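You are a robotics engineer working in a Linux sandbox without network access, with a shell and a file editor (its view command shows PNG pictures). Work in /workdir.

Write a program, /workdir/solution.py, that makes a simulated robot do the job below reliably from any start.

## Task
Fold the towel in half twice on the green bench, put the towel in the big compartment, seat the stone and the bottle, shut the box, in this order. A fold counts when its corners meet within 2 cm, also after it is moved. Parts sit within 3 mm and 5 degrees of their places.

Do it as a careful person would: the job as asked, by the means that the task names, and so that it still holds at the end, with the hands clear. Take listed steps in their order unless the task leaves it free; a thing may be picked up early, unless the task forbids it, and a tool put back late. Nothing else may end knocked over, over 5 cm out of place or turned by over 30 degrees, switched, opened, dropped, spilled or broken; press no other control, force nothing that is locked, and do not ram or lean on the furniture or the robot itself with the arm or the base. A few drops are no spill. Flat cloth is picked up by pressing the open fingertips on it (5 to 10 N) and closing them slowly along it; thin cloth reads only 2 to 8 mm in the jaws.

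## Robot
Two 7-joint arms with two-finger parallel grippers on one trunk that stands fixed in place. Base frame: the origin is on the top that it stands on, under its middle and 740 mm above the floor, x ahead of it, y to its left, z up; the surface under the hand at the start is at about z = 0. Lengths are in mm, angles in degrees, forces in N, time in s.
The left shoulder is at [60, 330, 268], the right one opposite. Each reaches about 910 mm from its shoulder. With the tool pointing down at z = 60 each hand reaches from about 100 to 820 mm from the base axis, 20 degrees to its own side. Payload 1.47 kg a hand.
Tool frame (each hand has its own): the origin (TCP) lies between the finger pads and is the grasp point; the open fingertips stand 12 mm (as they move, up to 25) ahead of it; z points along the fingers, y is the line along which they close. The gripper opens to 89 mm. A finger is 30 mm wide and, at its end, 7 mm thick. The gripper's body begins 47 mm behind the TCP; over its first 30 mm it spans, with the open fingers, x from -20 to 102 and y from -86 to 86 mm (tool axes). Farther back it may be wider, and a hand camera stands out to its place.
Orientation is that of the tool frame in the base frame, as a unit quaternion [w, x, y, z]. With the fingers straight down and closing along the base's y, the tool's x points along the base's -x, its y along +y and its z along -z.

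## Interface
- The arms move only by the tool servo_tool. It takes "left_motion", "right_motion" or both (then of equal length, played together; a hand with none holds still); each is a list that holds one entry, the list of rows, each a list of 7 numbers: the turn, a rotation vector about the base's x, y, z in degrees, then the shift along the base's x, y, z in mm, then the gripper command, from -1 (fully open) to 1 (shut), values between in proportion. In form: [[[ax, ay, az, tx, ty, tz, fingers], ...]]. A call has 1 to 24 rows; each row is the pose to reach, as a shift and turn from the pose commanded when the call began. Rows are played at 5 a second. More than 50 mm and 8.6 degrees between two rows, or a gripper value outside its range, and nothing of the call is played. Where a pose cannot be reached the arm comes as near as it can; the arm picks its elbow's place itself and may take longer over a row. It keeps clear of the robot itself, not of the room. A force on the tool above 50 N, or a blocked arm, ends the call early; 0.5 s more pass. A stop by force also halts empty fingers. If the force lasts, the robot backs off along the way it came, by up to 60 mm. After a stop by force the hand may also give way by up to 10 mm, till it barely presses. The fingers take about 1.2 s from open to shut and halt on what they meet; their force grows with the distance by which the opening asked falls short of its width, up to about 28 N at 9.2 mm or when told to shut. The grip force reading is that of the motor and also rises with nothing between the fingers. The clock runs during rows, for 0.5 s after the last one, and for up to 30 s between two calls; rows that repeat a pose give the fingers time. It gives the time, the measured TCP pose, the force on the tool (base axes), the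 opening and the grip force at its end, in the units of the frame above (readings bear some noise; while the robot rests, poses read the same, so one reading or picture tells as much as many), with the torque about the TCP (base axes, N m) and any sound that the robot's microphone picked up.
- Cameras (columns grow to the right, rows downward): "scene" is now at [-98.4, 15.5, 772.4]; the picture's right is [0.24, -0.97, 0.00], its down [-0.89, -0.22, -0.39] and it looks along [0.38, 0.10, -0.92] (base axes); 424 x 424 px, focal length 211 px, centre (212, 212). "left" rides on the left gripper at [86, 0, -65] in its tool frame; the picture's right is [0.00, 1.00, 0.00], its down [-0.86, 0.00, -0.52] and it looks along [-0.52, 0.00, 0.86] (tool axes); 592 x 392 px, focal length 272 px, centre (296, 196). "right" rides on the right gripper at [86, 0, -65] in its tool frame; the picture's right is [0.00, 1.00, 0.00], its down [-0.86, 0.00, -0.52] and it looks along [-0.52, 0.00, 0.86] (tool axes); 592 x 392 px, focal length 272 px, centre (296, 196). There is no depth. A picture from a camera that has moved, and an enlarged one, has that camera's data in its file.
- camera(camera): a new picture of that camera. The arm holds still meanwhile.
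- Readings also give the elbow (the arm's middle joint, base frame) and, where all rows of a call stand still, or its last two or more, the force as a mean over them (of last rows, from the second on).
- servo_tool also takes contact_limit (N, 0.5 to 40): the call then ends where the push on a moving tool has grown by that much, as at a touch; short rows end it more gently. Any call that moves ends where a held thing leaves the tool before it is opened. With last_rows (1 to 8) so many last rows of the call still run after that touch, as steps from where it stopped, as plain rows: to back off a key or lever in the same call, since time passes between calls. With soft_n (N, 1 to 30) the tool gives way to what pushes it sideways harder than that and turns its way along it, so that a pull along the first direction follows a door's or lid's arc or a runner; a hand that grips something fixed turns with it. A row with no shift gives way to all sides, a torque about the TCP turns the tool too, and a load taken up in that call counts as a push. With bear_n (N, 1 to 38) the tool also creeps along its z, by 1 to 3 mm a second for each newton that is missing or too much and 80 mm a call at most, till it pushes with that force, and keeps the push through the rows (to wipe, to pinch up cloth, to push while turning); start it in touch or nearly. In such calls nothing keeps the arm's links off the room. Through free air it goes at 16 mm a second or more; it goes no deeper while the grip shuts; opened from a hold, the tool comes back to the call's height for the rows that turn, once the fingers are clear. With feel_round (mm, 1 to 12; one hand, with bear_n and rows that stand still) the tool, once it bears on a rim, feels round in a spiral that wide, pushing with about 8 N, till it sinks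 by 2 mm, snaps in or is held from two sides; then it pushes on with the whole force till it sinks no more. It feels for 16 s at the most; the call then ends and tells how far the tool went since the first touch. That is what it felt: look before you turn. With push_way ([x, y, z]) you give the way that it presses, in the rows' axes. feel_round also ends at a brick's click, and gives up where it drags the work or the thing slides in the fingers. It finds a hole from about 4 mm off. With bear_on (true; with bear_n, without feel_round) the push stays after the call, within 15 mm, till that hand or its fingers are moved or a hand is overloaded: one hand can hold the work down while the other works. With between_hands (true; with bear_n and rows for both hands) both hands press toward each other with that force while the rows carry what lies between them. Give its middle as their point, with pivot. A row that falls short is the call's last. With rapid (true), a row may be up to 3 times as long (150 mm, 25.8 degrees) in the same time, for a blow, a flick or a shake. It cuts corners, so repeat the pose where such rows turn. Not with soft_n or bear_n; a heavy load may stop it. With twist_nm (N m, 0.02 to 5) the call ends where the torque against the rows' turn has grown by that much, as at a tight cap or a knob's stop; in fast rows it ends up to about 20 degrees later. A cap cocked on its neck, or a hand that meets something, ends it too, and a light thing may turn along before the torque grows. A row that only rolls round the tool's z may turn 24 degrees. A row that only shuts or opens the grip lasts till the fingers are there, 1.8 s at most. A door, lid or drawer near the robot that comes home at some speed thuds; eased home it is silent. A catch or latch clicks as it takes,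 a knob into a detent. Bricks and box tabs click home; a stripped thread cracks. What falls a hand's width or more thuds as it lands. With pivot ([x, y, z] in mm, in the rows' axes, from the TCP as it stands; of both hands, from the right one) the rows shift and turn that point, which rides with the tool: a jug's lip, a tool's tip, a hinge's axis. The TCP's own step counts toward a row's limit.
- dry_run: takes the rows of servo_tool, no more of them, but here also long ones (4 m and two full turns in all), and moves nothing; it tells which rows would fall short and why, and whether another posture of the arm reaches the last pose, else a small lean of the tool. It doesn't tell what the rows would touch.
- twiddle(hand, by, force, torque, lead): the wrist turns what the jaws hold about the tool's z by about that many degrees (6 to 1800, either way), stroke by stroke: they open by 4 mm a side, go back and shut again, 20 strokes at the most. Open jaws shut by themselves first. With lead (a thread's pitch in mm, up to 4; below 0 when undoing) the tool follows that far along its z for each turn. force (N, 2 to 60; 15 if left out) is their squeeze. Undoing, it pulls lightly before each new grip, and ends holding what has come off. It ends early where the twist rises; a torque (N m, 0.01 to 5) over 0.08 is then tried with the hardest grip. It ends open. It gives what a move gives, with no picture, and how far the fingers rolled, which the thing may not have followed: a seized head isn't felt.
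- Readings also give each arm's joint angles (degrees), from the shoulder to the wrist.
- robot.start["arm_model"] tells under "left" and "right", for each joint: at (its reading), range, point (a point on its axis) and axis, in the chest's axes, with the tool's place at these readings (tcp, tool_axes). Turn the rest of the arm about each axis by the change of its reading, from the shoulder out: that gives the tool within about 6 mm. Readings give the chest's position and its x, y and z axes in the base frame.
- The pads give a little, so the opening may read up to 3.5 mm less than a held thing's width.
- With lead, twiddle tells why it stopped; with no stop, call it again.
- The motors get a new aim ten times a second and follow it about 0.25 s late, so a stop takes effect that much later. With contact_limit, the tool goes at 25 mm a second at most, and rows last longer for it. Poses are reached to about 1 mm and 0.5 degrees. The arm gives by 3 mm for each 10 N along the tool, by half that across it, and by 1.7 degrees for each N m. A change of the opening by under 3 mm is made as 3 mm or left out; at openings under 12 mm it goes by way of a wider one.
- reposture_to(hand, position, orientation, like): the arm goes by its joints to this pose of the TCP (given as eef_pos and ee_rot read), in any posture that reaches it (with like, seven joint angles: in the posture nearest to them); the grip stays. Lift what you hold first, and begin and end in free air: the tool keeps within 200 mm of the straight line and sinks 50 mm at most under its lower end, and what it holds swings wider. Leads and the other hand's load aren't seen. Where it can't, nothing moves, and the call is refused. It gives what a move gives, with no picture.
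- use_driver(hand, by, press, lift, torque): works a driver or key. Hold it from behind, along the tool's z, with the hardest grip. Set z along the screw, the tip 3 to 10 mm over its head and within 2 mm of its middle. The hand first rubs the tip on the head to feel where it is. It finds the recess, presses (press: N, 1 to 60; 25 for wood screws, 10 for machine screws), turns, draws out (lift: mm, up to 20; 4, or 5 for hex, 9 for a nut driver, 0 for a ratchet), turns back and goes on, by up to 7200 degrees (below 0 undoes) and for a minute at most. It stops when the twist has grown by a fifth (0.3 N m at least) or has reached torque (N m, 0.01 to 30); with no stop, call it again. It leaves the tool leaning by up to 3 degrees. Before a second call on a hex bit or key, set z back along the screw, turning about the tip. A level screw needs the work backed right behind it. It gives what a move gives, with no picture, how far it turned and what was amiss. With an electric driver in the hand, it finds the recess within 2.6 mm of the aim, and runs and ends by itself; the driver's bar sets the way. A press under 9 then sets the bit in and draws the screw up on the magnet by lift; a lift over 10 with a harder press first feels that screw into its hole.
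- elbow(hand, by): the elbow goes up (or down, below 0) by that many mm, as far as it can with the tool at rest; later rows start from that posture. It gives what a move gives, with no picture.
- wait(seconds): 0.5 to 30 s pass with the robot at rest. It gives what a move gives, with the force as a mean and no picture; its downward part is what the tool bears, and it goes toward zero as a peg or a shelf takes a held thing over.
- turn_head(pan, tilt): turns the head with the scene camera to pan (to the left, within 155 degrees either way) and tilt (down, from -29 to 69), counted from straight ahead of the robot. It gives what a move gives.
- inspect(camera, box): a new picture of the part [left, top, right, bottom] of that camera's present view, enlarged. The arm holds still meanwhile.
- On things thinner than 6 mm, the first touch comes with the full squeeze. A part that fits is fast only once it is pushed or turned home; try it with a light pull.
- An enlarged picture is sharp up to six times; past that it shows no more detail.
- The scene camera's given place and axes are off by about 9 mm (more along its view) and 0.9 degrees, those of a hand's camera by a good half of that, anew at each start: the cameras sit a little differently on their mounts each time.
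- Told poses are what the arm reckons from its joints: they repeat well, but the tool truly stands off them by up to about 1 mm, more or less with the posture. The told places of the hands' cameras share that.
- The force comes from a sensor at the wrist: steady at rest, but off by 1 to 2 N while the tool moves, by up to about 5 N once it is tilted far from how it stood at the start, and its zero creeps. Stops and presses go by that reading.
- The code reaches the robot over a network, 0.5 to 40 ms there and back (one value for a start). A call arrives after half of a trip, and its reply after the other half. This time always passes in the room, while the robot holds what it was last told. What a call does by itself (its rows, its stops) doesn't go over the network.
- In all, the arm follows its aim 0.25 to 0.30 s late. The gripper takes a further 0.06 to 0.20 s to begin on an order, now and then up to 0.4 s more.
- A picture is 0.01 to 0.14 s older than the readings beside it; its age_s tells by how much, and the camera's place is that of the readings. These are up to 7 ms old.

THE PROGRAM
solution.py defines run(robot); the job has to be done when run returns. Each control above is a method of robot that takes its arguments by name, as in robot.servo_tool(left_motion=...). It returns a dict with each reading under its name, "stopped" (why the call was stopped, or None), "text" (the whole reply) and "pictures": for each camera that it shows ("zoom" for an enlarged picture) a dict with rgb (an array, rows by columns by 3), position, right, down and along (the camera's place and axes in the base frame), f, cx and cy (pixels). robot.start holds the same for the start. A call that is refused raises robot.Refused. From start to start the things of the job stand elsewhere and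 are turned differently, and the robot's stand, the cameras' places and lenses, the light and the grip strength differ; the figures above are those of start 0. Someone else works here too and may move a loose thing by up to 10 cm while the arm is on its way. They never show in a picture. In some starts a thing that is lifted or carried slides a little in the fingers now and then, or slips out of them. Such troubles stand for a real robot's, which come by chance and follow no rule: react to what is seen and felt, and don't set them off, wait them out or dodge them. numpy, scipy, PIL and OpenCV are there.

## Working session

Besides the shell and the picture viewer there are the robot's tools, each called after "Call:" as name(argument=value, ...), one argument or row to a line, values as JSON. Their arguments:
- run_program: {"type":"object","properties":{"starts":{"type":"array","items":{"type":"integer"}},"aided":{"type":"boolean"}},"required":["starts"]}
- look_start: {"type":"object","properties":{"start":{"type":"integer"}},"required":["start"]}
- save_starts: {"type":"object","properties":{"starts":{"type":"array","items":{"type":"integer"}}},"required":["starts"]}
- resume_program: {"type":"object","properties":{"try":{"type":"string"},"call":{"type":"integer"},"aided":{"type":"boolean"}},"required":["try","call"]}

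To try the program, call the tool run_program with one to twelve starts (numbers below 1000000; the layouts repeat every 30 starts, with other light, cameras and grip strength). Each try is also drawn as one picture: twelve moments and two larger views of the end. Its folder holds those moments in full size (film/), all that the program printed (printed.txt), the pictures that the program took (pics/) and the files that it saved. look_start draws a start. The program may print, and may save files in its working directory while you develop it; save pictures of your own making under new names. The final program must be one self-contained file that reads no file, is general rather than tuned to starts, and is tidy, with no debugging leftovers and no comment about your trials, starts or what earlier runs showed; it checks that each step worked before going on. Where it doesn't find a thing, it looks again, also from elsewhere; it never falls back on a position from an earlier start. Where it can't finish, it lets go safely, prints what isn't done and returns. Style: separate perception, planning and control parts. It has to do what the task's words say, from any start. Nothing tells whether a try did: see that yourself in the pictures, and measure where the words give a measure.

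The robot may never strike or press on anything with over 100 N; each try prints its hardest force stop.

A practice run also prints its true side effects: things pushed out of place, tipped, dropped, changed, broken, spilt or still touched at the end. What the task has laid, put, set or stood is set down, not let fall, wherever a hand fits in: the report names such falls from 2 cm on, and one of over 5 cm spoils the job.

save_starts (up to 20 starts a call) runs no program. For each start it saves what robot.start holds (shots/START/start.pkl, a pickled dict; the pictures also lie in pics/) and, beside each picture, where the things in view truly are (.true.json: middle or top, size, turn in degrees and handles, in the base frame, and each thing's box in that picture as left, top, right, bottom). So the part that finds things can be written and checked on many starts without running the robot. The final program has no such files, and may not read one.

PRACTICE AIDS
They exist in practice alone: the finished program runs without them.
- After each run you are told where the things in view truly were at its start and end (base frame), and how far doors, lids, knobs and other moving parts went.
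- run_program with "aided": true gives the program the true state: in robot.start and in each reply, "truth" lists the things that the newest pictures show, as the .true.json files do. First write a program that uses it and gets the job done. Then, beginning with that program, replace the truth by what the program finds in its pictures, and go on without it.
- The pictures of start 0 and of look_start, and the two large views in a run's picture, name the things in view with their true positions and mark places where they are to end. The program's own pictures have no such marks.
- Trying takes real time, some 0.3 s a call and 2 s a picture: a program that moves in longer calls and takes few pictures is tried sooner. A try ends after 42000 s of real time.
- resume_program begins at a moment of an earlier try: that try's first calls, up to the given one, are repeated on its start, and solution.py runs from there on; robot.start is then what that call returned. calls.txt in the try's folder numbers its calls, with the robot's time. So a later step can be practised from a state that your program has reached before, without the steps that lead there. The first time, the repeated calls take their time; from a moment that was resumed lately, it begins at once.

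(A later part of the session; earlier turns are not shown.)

```bash
cd /workdir; cat src/g_strokes.py
```

```text
# ======================================================================================
# Planning: handling the towel
#
# Every step with the towel is a stroke. To spread, halve or stow it, the jaws bite an edge,
# lift the towel till it hangs, take it to a station and lay it down there. The second fold,
# the flip, is made where the towel lies. A shift slides it over the bench under pressed
# fingertips. The frame of a bite faces from the edge into the cloth. A jaw's state is its
# frame, then its height and its tilt.
# ======================================================================================

BITE_DEPTH, CORNER_ROOM, LEAST_SPAN = 15.0, 70.0, 88.0
FULL_SPAN = TOWEL_SIDE - 2 * CORNER_ROOM
HALF_SIDE = TOWEL_SIDE / 2
SPANS = (LEAST_SPAN, FULL_SPAN)
BERTH = {"stone": 50.0, "bottle": 80.0, "lid": 12.0}
TILTS = (0.0, 20.0, -20.0, 40.0, -40.0)


@dataclass(frozen=True)
class Jaw:
    """A hand at the towel's edge, with its camera to the left (side 1) or right (-1) and its wrist leaning that way."""
    hand: str
    side: int
    lean: float = 0.0

    def pose(self, state, opening=3.0):
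        axes = tool_axes(state[..., 2] - 90 * self.side, -self.lean, self.side * state[..., 4])
        tips = at_height(state[..., :2], state[..., 3] + 15 * np.sin(np.radians(abs(self.lean))))
        return Pose(tips - tip_length(opening) * axes[..., 2], axes)


@dataclass(frozen=True)
class Rub:
    """How the fingertips go from a `first` to a `last` opening while they press on the cloth.

    The jaw goes ahead by the part `drift` of that change, and its rear finger stands lower by `heel`.
    `trim` is a tilt that makes up for how the hand is off level.
    """
    first: float
    last: float
    drift: float
    heel: float
    force: float
    trim: float = 0.0

    @property
    def openings(self):
        return np.r_[[self.first] * 3, np.linspace(self.first, self.last, 11), self.last]

    def state(self, frames, opening, height=4.0):
        tilt = self.trim + np.degrees(np.arctan2(self.heel, max(opening + 7, 15)))
        return np.array([(*frame, height, tilt) for frame in placed(frames, self.drift * abs(opening - self.first))])


BITES = {"spread": Rub(42.0, 0.0, 0.2, 1.2, 8.0), "halve": Rub(46.0, 0.0, 0.2, 1.2, 8.0),
         "flip": Rub(55.0, 0.0, 0.35, 2.0, 8.0), "stow": Rub(70.0, 0.0, 0.35, 3.0, 8.0), "shift": Rub(88.0, 88.0, 0.0, 0.0, 8.0)}
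WIPE, PAT = Rub(14.0, 88.0, 0.5, 6.0, 4.0), Rub(0.0, 0.0, 0.0, 0.0, 3.0)


@dataclass(frozen=True)
class Stroke:
    """`kind` is "spread", "halve", "flip", "stow" or "shift"; the jaws hold at `offsets` to the left of the station.

    A spread that goes `to_and_fro` first drags the towel the other way, which opens edges that are tucked under.
    """
    kind: str
    offsets: tuple
    width: float
    length: float = TOWEL_SIDE
    to_and_fro: bool = False

    @property
    def span(self):
        return self.offsets[0] - self.offsets[-1]

    @property
    def side(self):
        return 1 if sum(self.offsets) >= 0 else -1

    @property
    def way(self):
        """(along, height) of the jaws at the station, and for a flip their tilt."""
        if self.kind == "spread":
            top = 360.0 - 0.3 * self.span
            drag = (10.0, 295.0), (200.0, 140.0), (self.length - 10, 100.0)
            return *drag * self.to_and_fro, (self.length, top), (self.length - 215.0, 115.0), (0.0, 7.0)
        if self.kind == "halve":
            return (-25.0, 285.0), (215.0, 115.0), (110.0, 85.0), (31.0, 7.0)
        if self.kind == "flip":
            angles = np.linspace(0, np.pi, 21)
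            return tuple(zip(34 + (self.length - 69) * (1 - np.cos(angles)) / 2, 8 + 4 * angles + 100 * np.sin(angles) ** 1.4,
                             np.interp(angles, (1.25, 2.35), (0.0, -35.0))))
        return (55.0, 280.0), (65.0, 200.0), (20.0, 150.0), (-40.0, 80.0), (-60.0, 16.0)

    @property
    def release(self):
        """How wide the jaws open and how far they go back meanwhile, so that a finger on the cloth stays in place."""
        return {"flip": (50.0, 0.0), "stow": (30.0, 0.0)}.get(self.kind, (58.0, 29.0))

    @property
    def sheet(self):
        """The part of the bench that the cloth sweeps, in the station's frame."""
        first, last = (-25.0, self.length - 10) if self.kind == "spread" else (-25.0, 185.0)
        return Rect(np.array([(first + last) / 2, 0.0]), 0.0, (last - first, self.width))

    @property
    def stances(self):
        """The ways to put the hands on the bites, which are listed from left to right."""
        if not self.span:
            return [(Jaw(hand, side),) for hand in HANDS for side in (1, -1)]
        if self.span < FULL_SPAN:
            ways = [(1, 12.0, -1, 12.0), (1, 0.0, -1, 24.0), (1, 24.0, -1, 0.0)]
        else:
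            ways = [(1, 0.0, -1, 0.0), (1, 0.0, -1, 16.0), (1, 16.0, -1, 0.0), (1, 7.0, 1, 0.0), (-1, 0.0, -1, 7.0)]
        return [(Jaw(hands[0], *way[:2]), Jaw(hands[1], *way[2:])) for hands in (HANDS, HANDS[::-1]) for way in ways]

    def state(self, station, along, height, tilt=0.0):
        return np.array([(*placed(station, along, offset), height, tilt) for offset in self.offsets])

    def middle(self, station):
        """Where the middle of the towel comes to lie."""
        if self.kind == "flip":
            return placed(station, 0.75 * self.length, *self.offsets)[:2]
        return placed(station, 0.0 if self.kind == "stow" else self.sheet.centre[0])[:2]

    def tips(self, station):
        """Frames at which the towel's free corners come to lie, facing into the cloth."""
        if self.kind == "spread":
            return [placed(station, self.length + 30 - 0.3 * self.span, 0.75 * end * self.span, -135 * end) for end in (1, -1)]
        if self.kind == "halve":
            return [placed(station, 0.0, end * HALF_SIDE, -45 * end) for end in (1, -1)]
        return [placed(station, self.length, 0.0, 135 * self.side) if self.kind == "flip" else placed(station, -102.0)]

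    def next_holds(self, frames):
        """The holds that the towel may offer once this stroke has laid it at these stations."""
        if self.kind == "halve":
            return [flipping_hold(placed(frames, 0.0, end * HALF_SIDE, -90 * end), end) for end in (1, -1)]
        if self.kind != "spread":
            return [stowing_hold(*self.tips(frames))] if self.kind == "flip" else []
        if not self.span:
            return [Hold(spreading(LEAST_SPAN, end), [placed(placed(frames, 230, end * 40, -110 * end), 0, across) for across in (44, -44)])
                    for end in (1, -1)]
        edges = [placed(frames, self.length - 50, 0.0, 180), placed(frames, 130, self.side * (self.width / 2 - BITE_DEPTH), -90 * self.side)]
        return [Hold(HALVE, [placed(edge, 0.0, offset) for offset in HALVE.offsets]) for edge in edges]


@dataclass
class Hold:
    """The frames of the bites for a stroke, a cost for how little it promises and, for a flip, its station."""
    stroke: Stroke
    bites: list
    cost: float = 0.0
    station: np.ndarray = None

    def moved(self, origin, goals):
        return replace(self, bites=[moved(bite, origin, goals) for bite in self.bites],
                       station=None if self.station is None else moved(self.station, origin, goals))


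def spreading(span, end, length=325.0, to_and_fro=False):
    """The stroke that lays the towel out from jaws `span` apart, with a corner by the left (end 1) or the right one."""
    width = min(TOWEL_SIDE, span + 150.0)
    outer = min(width / 2 - CORNER_ROOM, span) if span < FULL_SPAN else span / 2
    return Stroke("spread", tuple(sorted({end * outer, end * (outer - span)}, reverse=True)), width, length, to_and_fro)


HALVE = Stroke("halve", (FULL_SPAN / 2, -FULL_SPAN / 2), TOWEL_SIDE)
STOW, SHIFT = Stroke("stow", (0.0,), HALF_SIDE), Stroke("shift", (0.0,), TOWEL_SIDE)


def flipping_hold(station, side, length=TOWEL_SIDE):
    """`station` faces from one pair of tips of the halved towel to the other, with the cloth on its left (side 1) or right."""
    offset = side * HALF_SIDE / 2
    return Hold(Stroke("flip", (offset,), HALF_SIDE, length), [placed(station, BITE_DEPTH, offset)], station=station)


def stowing_hold(tips):
    """`tips` faces from the four tips of the folded towel to its middle."""
    return Hold(STOW, [placed(tips, 21.0)])


def plucking_holds(points, cost=0.0):
    """Holds on the top layer alone, by which the towel falls open however it is folded."""
    return [Hold(spreading(0.0, 1), [np.r_[point, facing]], cost) for point in points for facing in range(0, 360, 45)]


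def unfolding_holds(towel, likely_tips):
    """The holds that bring a rumpled towel nearer to hanging flat from both ends of one edge. A stroke costs about 40."""
    def bite(index):
        return placed(np.r_[towel.at(index), towel.inward(index)], BITE_DEPTH)

    def pair(first, second):
        left, right = bite(min(first, second)), bite(max(first, second))
        facing = heading(left_of(right[:2] - left[:2]))
        return [np.r_[frame[:2], facing + np.clip(wrap(frame[2] - facing), -35, 35)] for frame in (left, right)]

    def hem(index):
        """How likely the outline is an edge of the cloth's own there."""
        return towel.thinness(bite(index)) * (0.3 + 0.7 * towel.free.take(index, mode="wrap"))

    def tip(corner):
        """How likely a corner is one of the cloth's own."""
        thin = max(towel.thinness(placed(np.r_[corner.point, corner.inward], depth)) for depth in (26.0, 45.0))
        expected = any(norm(corner.point - tips[:2]) < 80 for tips in likely_tips)
        return 1 - (1 - np.sqrt(corner.merit) * (0.15 + 0.85 * thin)) * (0.7 if expected else 1.0)

    corners, room = sorted(towel.corners, key=tip)[-5:], int(CORNER_ROOM)
    holds = [Hold(spreading(0.0, 1), [bite(index)], 150 - 25 * hem(index)) for index in range(0, len(towel.outline), 30)]
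    holds += plucking_holds([point for point in towel.prism.lattice(40) if towel.depth_inside(point) > 25], 190.0)
    for corner, way in itertools.product(corners, (1, -1)):
        first, run = corner.index + way * room, towel.smooth_run(corner.index, way)
        holds.append(Hold(spreading(0.0, 1), [bite(first)], 150 - 25 * (tip(corner) + hem(first))))
        for span in SPANS:
            steps = [step for step in range(int(span), int(span) + 60, 4) if span <= norm((bite(first + way * step) - bite(first))[:2]) < span + 25]
            for second in [first + way * step for step in steps[:1] + steps[1:][-1:]]:
                beyond = np.clip(abs(second - corner.index) + 20 - run, 0, 60)
                hope = hem(first) * hem(second) * (0.5 + 0.5 * tip(corner)) * (1 - beyond / 200)
                cost = 135 - 10 * (tip(corner) + hem(first) + hem(second)) - hope * (33 + 0.16 * span)
                holds.append(Hold(spreading(span, way), pair(first, second), cost))
    for start, end in itertools.permutations(corners, 2):
        chord, arc = end.point - start.point, (end.index - start.index) % len(towel.outline)
        skews = np.abs(wrap(np.array([start.inward - 45, end.inward - 135]) - heading(chord)))
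        if 200 < norm(chord) < TOWEL_SIDE + 12 and arc < 400 and skews.max() < 35:
            first, second = start.index + room, start.index + arc - room
            whole = np.mean([hem(start.index + step) for step in range(25, arc - 20, 25)]) / (1 + ((arc - TOWEL_SIDE) / 20) ** 4)
            hope = max(np.sqrt(tip(start) * tip(end) * hem(first) * hem(second)), whole)
            holds.append(Hold(HALVE, pair(first, second), 120 * (1 - hope) + 0.1 * (TOWEL_SIDE - norm(chord)) + 0.2 * skews.sum()))
    return holds


def folded_holds(towel, stroke, station):
    """The next holds on a towel that a stroke has folded at a station; none if its outline is not that of the fold."""
    middle = np.r_[towel.prism.centre, station[2] + wrap(towel.prism.yaw - station[2], 90.0)]
    size = np.ptp(np.percentile(towel.seen_from(middle), (8, 92), axis=0), axis=0)
    excess = size - (HALF_SIDE, stroke.width)
    note("folded?", excess, towel.area / size.prod())
    if (excess > 22).any() or (excess < -22).any() or not 0.9 < towel.area / size.prod() < 1.06:
        return []
    if stroke.kind == "flip":
        return [stowing_hold(towel.square_corner(placed(middle, size[0] / 2, -stroke.side * size[1] / 2, 135 * stroke.side)))]
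    tips = {end: towel.square_corner(placed(middle, -size[0] / 2, end * size[1] / 2, -45 * end))[:2] for end in (1, -1)}
    holds = [flipping_hold(np.r_[tips[end], heading(tips[-end] - tips[end])], end, norm(tips[1] - tips[-1])) for end in tips]
    return [replace(hold, bites=[placed(bite, towel.edge_ahead(bite, 15.0) + BITE_DEPTH) for bite in hold.bites]) for hold in holds]


def arm_margin(hand, joints, room, opening):
    """How far a working arm is from its limits and from the room."""
    tool = arm_chain(hand, joints)[2]
    prisms = [prism for prism in (*room.prisms.values(), *FEET[:2], *FEET[4:]) if (tool.point[..., 2] < prism.height + 100).any()]
    points = gripper_points(opening)
    from_shoulder = (norm(arm_spheres(hand, joints) - SHOULDER[other(hand)]) - SPHERE_RADII).min(-1)
    return np.min([3 * (joint_slack(joints) - 3), reach_slack(joints) - 3, room_gap(hand, joints, room.walls) - 13,
                   3 * things_gap(tool, points, prisms), things_gap(tool, points, FEET[2:4]) - 21,
                   np.nan_to_num(from_shoulder - 148), 2 * np.nan_to_num(80 - np.abs(joints[..., 4]))], axis=0)


def pair_margin(joints):
    """How far the working arms are from each other, or the one from the resting other."""
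    gap = arms_gap({**{hand: resting_posture(hand) for hand in HANDS}, **joints})
    return 5 * (gap - 4) if len(joints) == 2 else 2 * (gap - 33)


def poise(stance, frames, height, tilts, room, opening=3.0):
    """Tilts each jaw at its frames so as to give its arm most room. Returns the states, the margins and the windings.

    A winding counts the full turns by which a wrist differs from its jaw's facing; it cannot change on the way.
    """
    frames = np.array(frames)
    states = np.concatenate([frames, np.broadcast_to([height, 0.0], frames.shape[:2] + (2,))], -1)
    joints, margins = np.full(frames.shape[:2] + (7,), np.nan), np.full(frames.shape[:2], -99.0)
    for (index, jaw), tilt in itertools.product(enumerate(stance), tilts):
        tight = np.flatnonzero((margins[index] < 25) & (margins[:index] > 0).all(0))
        trial = upright_posture(jaw.hand, jaw.pose(np.c_[states[index, tight, :4], np.full(len(tight), tilt)], opening))
        tight, trial = tight[np.isfinite(trial[:, 0])], trial[np.isfinite(trial[:, 0])]
        margin = arm_margin(jaw.hand, trial, room, opening)
        better = margin > margins[index, tight] + 4
        states[index, tight[better], 4] = tilt
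        joints[index, tight[better]], margins[index, tight[better]] = trial[better], margin[better]
    margin = np.minimum(margins.min(0), pair_margin({jaw.hand: postures for jaw, postures in zip(stance, joints)}))
< truncated lines 282-318 >
... """The least margin of the arms as they follow the jaws through these states."""
    rows = glide(states, 45.0)
    postures = {jaw.hand: follow(jaw.hand, joints[jaw.hand], jaw.pose(rows[:, index], opening)) for index, jaw in enumerate(stance)}
    return min([pair_margin(postures).min()] + [arm_margin(hand, postures[hand], room, opening).min() for hand in postures])


def postures_at(stance, state):
    return {jaw.hand: upright_posture(jaw.hand, jaw.pose(own)) for jaw, own in zip(stance, state)}


@dataclass
class Course:
    """A planned stroke: the jaws' states from the bite till they hang at the station, and from there till they let go."""
    stroke: Stroke
    stance: tuple
    station: np.ndarray
    carry: list
    lay: list
    cost: float

    def sweeps(self, towel, points):
        """How far points lie from the part of the bench that the towel and the jaws pass over."""
        spots = [towel.outline]
        spots += [jaw.pose(state).outward(gripper_points(56.0))[:36, :2] for jaw, state in zip(self.stance, self.carry[0])]
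        if self.stroke.kind == "flip":
            spots.append(self.stance[0].pose(self.lay[-1][0]).outward(gripper_points(FULL_OPENING))[:42, :2])
        elif self.stroke is SHIFT:
            spots += [moved(at_height(point, 0.0), self.carry[0][0, :3], glide(self.carry + self.lay, 40.0)[:, 0, :3])[:, :2]
                      for point in towel.outline[::20]]
        elif self.stroke.kind in ("spread", "halve"):
            spots += [self.carry[-2][:, :2].mean(0) + 0.3 * self.stroke.width * direction(np.arange(0, 360, 45)),
                      np.array([placed(self.station, *corner)[:2] for corner in self.stroke.sheet.corners()])]
        hull = cv2.convexHull(np.concatenate(spots).astype(np.float32))[:, 0]
        normals = -left_of(unit(np.roll(hull, -1, 0) - hull))
        return (points @ normals.T - (hull * normals).sum(1)).max(-1)


class StrokePlanner:
    """Finds for a hold the hands and the station from which the later strokes can be made too."""

    SHIFTING, IN_THE_WAY = 16.0, {"stone": 5.0, "bottle": 5.0, "lid": 8.0}

    def __init__(self, room, box):
        room = room.without("towel", *SEATS)
        self.box, self.room = box, room.with_open_box()
        self.grid = Grid(room.bench.centre, np.ptp(room.bench.corners(), axis=0) / 2 + 60, 8.0)
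        self.clearance = room.clearance(self.grid.points)
        self.frames, self.stations = {}, {}

    @staticmethod
    def _sheets(stroke, frames):
        return np.stack([placed(frames, *point)[..., :2] for point in stroke.sheet.lattice(50)], -2)

    def _free_frames(self, stroke):
        """The stations at which the cloth has room, how much, and the cost of the strokes that would follow."""
        if stroke is STOW:
            centre = self.box.pose.outward(at_height(COMPARTMENT.centre, 0.0))
            return np.array([(*centre[:2], self.box.yaw + turned) for turned in range(45, 360, 90)]), np.full(4, 99.0), np.zeros(4)
        frames = np.array(list(itertools.product(range(0, 680, 22), range(-506, 507, 22), range(0, 360, 15))), float)
        middles = placed(frames, stroke.sheet.centre[0])[:, :2]
        frames = frames[np.max([norm(middles - SHOULDER[hand][:2]) for hand in HANDS], axis=0) < 760]
        margins = self.grid.read(self.clearance, self._sheets(stroke, frames), -99.0).min(1)
        free = np.flatnonzero(margins > 0)
        free = free[np.linspace(0, len(free) - 1, min(len(free), 2500)).astype(int)]
        onward = np.array([self._costs(hold) for hold in stroke.next_holds(frames[free])])
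        onward = np.minimum(onward - onward.min(initial=999.0), 2 * self.SHIFTING)
        return frames[free], margins[free], onward.min(0) if stroke is HALVE else onward.mean(0)

    def _workable(self, stroke, stance):
        """The stations at which a stance can make a stroke, their costs and the hands' difference in winding."""
        if stroke not in self.frames:
            self.frames[stroke] = self._free_frames(stroke)
        if (stroke, stance) not in self.stations:
            (frames, margins, onward), first = self.frames[stroke], None
            for key in ((stroke.way[-1][0] - stroke.release[1], 45.0), *stroke.way[::-1]):
                _, margin, winding = self._poise_at(stroke, stance, frames, key)
                first = winding if first is None else first
                keep = (margin > 0) & (winding == first).all(0)
                frames, margins, onward, first = frames[keep], np.minimum(margins, margin)[keep], onward[keep], first[:, keep]
            self.stations[stroke, stance] = frames, tightness(margins) + onward, first[0] - first[-1]
        return self.stations[stroke, stance]

    def _poise_at(self, stroke, stance, frames, key):
        along, height = key
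        tilts, opening = (TILTS, 3.0) if height > 50 else (TILTS[:3 if stroke.kind == "spread" else 1], 30.0)
        return poise(stance, [placed(frames, along, offset) for offset in stroke.offsets], height, tilts, self.room, opening)

    def _passing(self, stance, keys):
        """What it costs a hand to pass one (frames, height, tilt, opening) after another."""
        _, margins, turns = zip(*(poise(stance, [frames], height, [tilt], self.room, opening) for frames, height, tilt, opening in keys))
        return tightness(np.min(margins, axis=0) * (np.ptp(turns, axis=0)[0] == 0))

    def _taking(self, hold, stance):
        """For holds with arrays of frames: the jaws' first states, and what it costs a stance to make the stroke."""
        stroke = hold.stroke
        bitten, margin, winding = poise(stance, hold.bites, 0.0, TILTS[:1], self.room, BITES[stroke.kind].first + 6)
        if stroke.kind == "flip":
            keys = [(BITE_DEPTH, 0.0, 0.0, 60.0), (stroke.length - 25, 0.0, 0.0, 70.0)] + [(*key, 30.0) for key in stroke.way[10::5]]
            return [bitten], self._passing(stance, [(placed(hold.station, along, *stroke.offsets), *rest) for along, *rest in keys])
        inward, height = stroke.way[0][1] * np.array((0.3, 0.95) if stroke is STOW else (0.12, 0.6))
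        lifted, good = bitten.copy(), margin > 0
        ahead = inward * np.mean([direction(frames[good, 2]) for frames in hold.bites], axis=0)
        lifted[:, good], high, high_winding = poise(stance, [frames[good] + at_height(ahead, 0.0) for frames in hold.bites], height, TILTS, self.room)
        margin[good] = np.where((high_winding == winding[:, good]).all(0), np.minimum(margin[good], high), 0.0)
        _, costs, twists = self._workable(stroke, stance)
        laying = np.array([costs[twists == twist].min(initial=np.inf) for twist in (0, 1, 2, -2, -1)])[(winding[0] - winding[-1]).clip(-2, 2)]
        return [bitten, lifted], tightness(margin) + sum(jaw.lean ** 2 for jaw in stance) / 80 + laying

    def _costs(self, hold):
        """For holds with arrays of frames: the cost of the stroke in the best stance, and after a flip that of stowing."""
        costs = np.min([self._taking(hold, stance)[1] for stance in hold.stroke.stances], axis=0)
        if hold.stroke.kind == "flip":
            costs += np.minimum(self._costs(*hold.stroke.next_holds(hold.station)), 3 * self.SHIFTING)
        return costs

    def onward(self, stroke, stance, carry, joints, span, loose, dread=1.0):
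        """The best course for jaws that start from these postures, pass the states `carry` and then keep a span, or None.

        `dread` weighs the cost of having loose things in the way.
        """
        frames, costs, twists = self._workable(stroke, stance)
        winding, sheets = windings(stance, carry[0], [joints[jaw.hand] for jaw in stance]), self._sheets(stroke, frames)
        costs = np.where(twists == winding[0] - winding[-1], costs + norm(frames[:, :2] - carry[0][0, :2]) / 150, np.inf)
        for name, prism in loose.items():
            costs += dread * self.IN_THE_WAY[name] * (prism.distance(sheets).min(-1, initial=999) < BERTH[name])
        for _ in range(12):
            if not np.isfinite(costs).any():
                break
            best = costs.argmin()
            keys = [self._poise_at(stroke, stance, frames[best:best + 1], key) for key in stroke.way]
            unwind = 360.0 * (keys[0][2][0, 0] - winding[0])
            lay = [widened(states[:, 0] + [0, 0, unwind, 0, 0], span) for states, _, _ in keys]
            middle = glide([carry[-1], lay[0]], 10.0)
            middle = middle[len(middle) // 2]
            middle[:, 3] = lay[0][:, 3]
            leaving = np.c_[placed(lay[-1], -stroke.release[1]), lay[-1][:, 3:] + [60.0, 0]]
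            for pull in (0.0, 0.3, 0.6):
                via = middle + np.r_[pull * ((420.0, 0.0) - middle[:, :2].mean(0)), 0, 0, 0]
                if way_margin(stance, joints, [*carry, via, *lay, leaving], self.room) > 0:
                    return Course(stroke, stance, frames[best] + [0, 0, unwind], [*carry, via, lay[0]], lay[1:], costs[best])
            costs[(norm(frames[:, :2] - frames[best, :2]) < 40) & (np.abs(wrap(frames[:, 2] - frames[best, 2])) < 20)] = np.inf
        return None

    def _course(self, hold, stance, carry, loose):
        joints = postures_at(stance, carry[0])
        if hold.stroke.kind != "flip":
            return self.onward(hold.stroke, stance, carry, joints, hold.stroke.span, loose)
        states = carry + [hold.stroke.state(hold.station, *key) for key in hold.stroke.way]
        if way_margin(stance, joints, states[::3] + states[-1:], self.room) > 0:
            return Course(hold.stroke, stance, hold.station, states[:17], states[17:], 0.0)
        return None

    def _shifts(self, hold, towel):
        """Courses that slide the towel to where a hold can be taken with room to spare."""
        middle = np.mean(hold.bites, axis=0)
        start = placed(middle, 45.0, 0.0, 90.0) if hold.stroke.kind in ("spread", "halve") else np.r_[towel.prism.centre, middle[2]]
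        steps = np.array(list(itertools.product(range(-360, 361, 30), range(-360, 361, 30), range(-180, 181, 18))), float)
        rim = at_height(towel.outline[::30], 0.0)
        first, midway, last = (-np.min([self.grid.read(self.clearance, moved(point, start, start + part * steps), -99.0) for point in rim], axis=0)
                               for part in (0.0, 0.5, 1.0))
        allowed = 30.0 if hold.stroke.kind in ("spread", "halve") else -5.0
        keep = (midway < np.maximum(1.5 * allowed, first + 5)) & (last < allowed)
        steps, costs = steps[keep], (norm(steps[:, :2]) / 40 + np.abs(steps[:, 2]) / 12 + 0.2 * (midway.clip(0) + (last + 10).clip(0)))[keep]
        for slip in ((0, 0, 0), (18, 18, 12), (-18, -18, 12), (18, -18, -12), (-18, 18, -12)):
            costs = costs + self._costs(hold.moved(start, start + steps + slip)).clip(max=90.0 if any(slip) else np.inf) / 5
            keep = np.argsort(costs)[:min(np.isfinite(costs).sum(), 600)]
            steps, costs = steps[keep], costs[keep]
        for stance, turned in itertools.product(SHIFT.stances, (0.0, 45.0, -45.0)) if len(steps) else ():
            totals = costs + abs(turned) / 10 + self._passing(stance, [(start + part * steps + [0, 0, turned], 0.0, 0.0, FULL_OPENING) for part in (0, 0.5, 1)])
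            states = [np.r_[start + part * steps[totals.argmin()] + [0, 0, turned], 0.0, 0.0][None] for part in (0, 1)]
            if np.isfinite(totals.min()) and way_margin(stance, postures_at(stance, states[0]), states, self.room, FULL_OPENING) > 0:
                yield Course(SHIFT, stance, states[1][0, :3], states[:1], states[1:], hold.cost + totals.min())

    def courses(self, holds, towel, loose, shifts_made):
        """Courses for these holds or towards them, the most promising first. `loose` has the things that can be put aside."""
        options = []
        for stroke in {hold.stroke for hold in holds}:
            group = [hold for hold in holds if hold.stroke == stroke]
            joined = Hold(stroke, list(np.swapaxes([hold.bites for hold in group], 0, 1)), station=np.array([hold.station for hold in group]))
            takings = [self._taking(joined, stance) for stance in stroke.stances]
            later = np.nan_to_num(self._costs(joined)) - np.nan_to_num(np.min([costs for _, costs in takings], axis=0))
            for stance, (carry, costs) in zip(stroke.stances, takings):
                options += [(group[index].cost + costs[index] + later[index], group[index], stance, [states[:, index] for states in carry])
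                            for index in np.flatnonzero(np.isfinite(costs))]
        shifting = self.SHIFTING * (1 + shifts_made)
        options += [(hold.cost + shifting + 15, hold, None, None) for hold in sorted(holds, key=lambda hold: hold.cost)[:4]]
        while options:
            options.sort(key=lambda option: -option[0])
            cost, hold, stance, carry = options.pop()
            if hold is None:
                yield carry
            elif stance is None:
                options += [(course.cost + shifting, None, None, course) for course in self._shifts(hold, towel)]
            elif course := self._course(hold, stance, carry, loose):
                yield replace(course, cost=cost)


def plan_approach(course, room):
    """Postures just over the bites, as (hand, joints) in the order in which the hands can go there, or None."""
    over, opening = course.carry[0] + [0, 0, 0, 85.0, 0], BITES[course.stroke.kind].first
    span = norm(over[0, :2] - over[-1, :2])
    for apart, order in itertools.product((0, 50, 100, 160), itertools.permutations(range(len(over)))):
        postures, approach = {hand: resting_posture(hand) for hand in HANDS}, []
        for index in order:
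            hand, state = course.stance[index].hand, widened(over, span + apart * len(approach))[index]
            joints = upright_posture(hand, course.stance[index].pose(state))
            refused = any(arm == hand and np.abs(joints - posture).max() < 2 for arm, posture in room.refused)
            if refused or arm_margin(hand, joints, room, opening) <= 0 or arms_gap({**postures, hand: joints}) < 33 or not find_route(
                    hand, postures[hand], joints, lambda trial: posture_gap(hand, trial, room, postures[other(hand)], opening), room):
                break
            postures[hand] = joints
            approach.append((hand, joints))
        else:
            return approach
    return None


def plan_parking(thing, course, towel, room):
    """A carry that takes a thing out of a course's way, and as far as can be out of the reach that the hands share."""
    def cost_of(points):
        shared = np.max([norm(points - SHOULDER[hand][:2]) for hand in HANDS], axis=0).min(1)
        return 0.3 * (850 - shared).clip(0) + 3 * (BERTH[thing.name] + 25 - course.sweeps(towel, points).min(1)).clip(0)

    carries = (plan_carry(thing, goals, costs, room) for goals, costs in free_poses(thing, room, cost_of))
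    return next((carry for carry in carries if carry), None)
```

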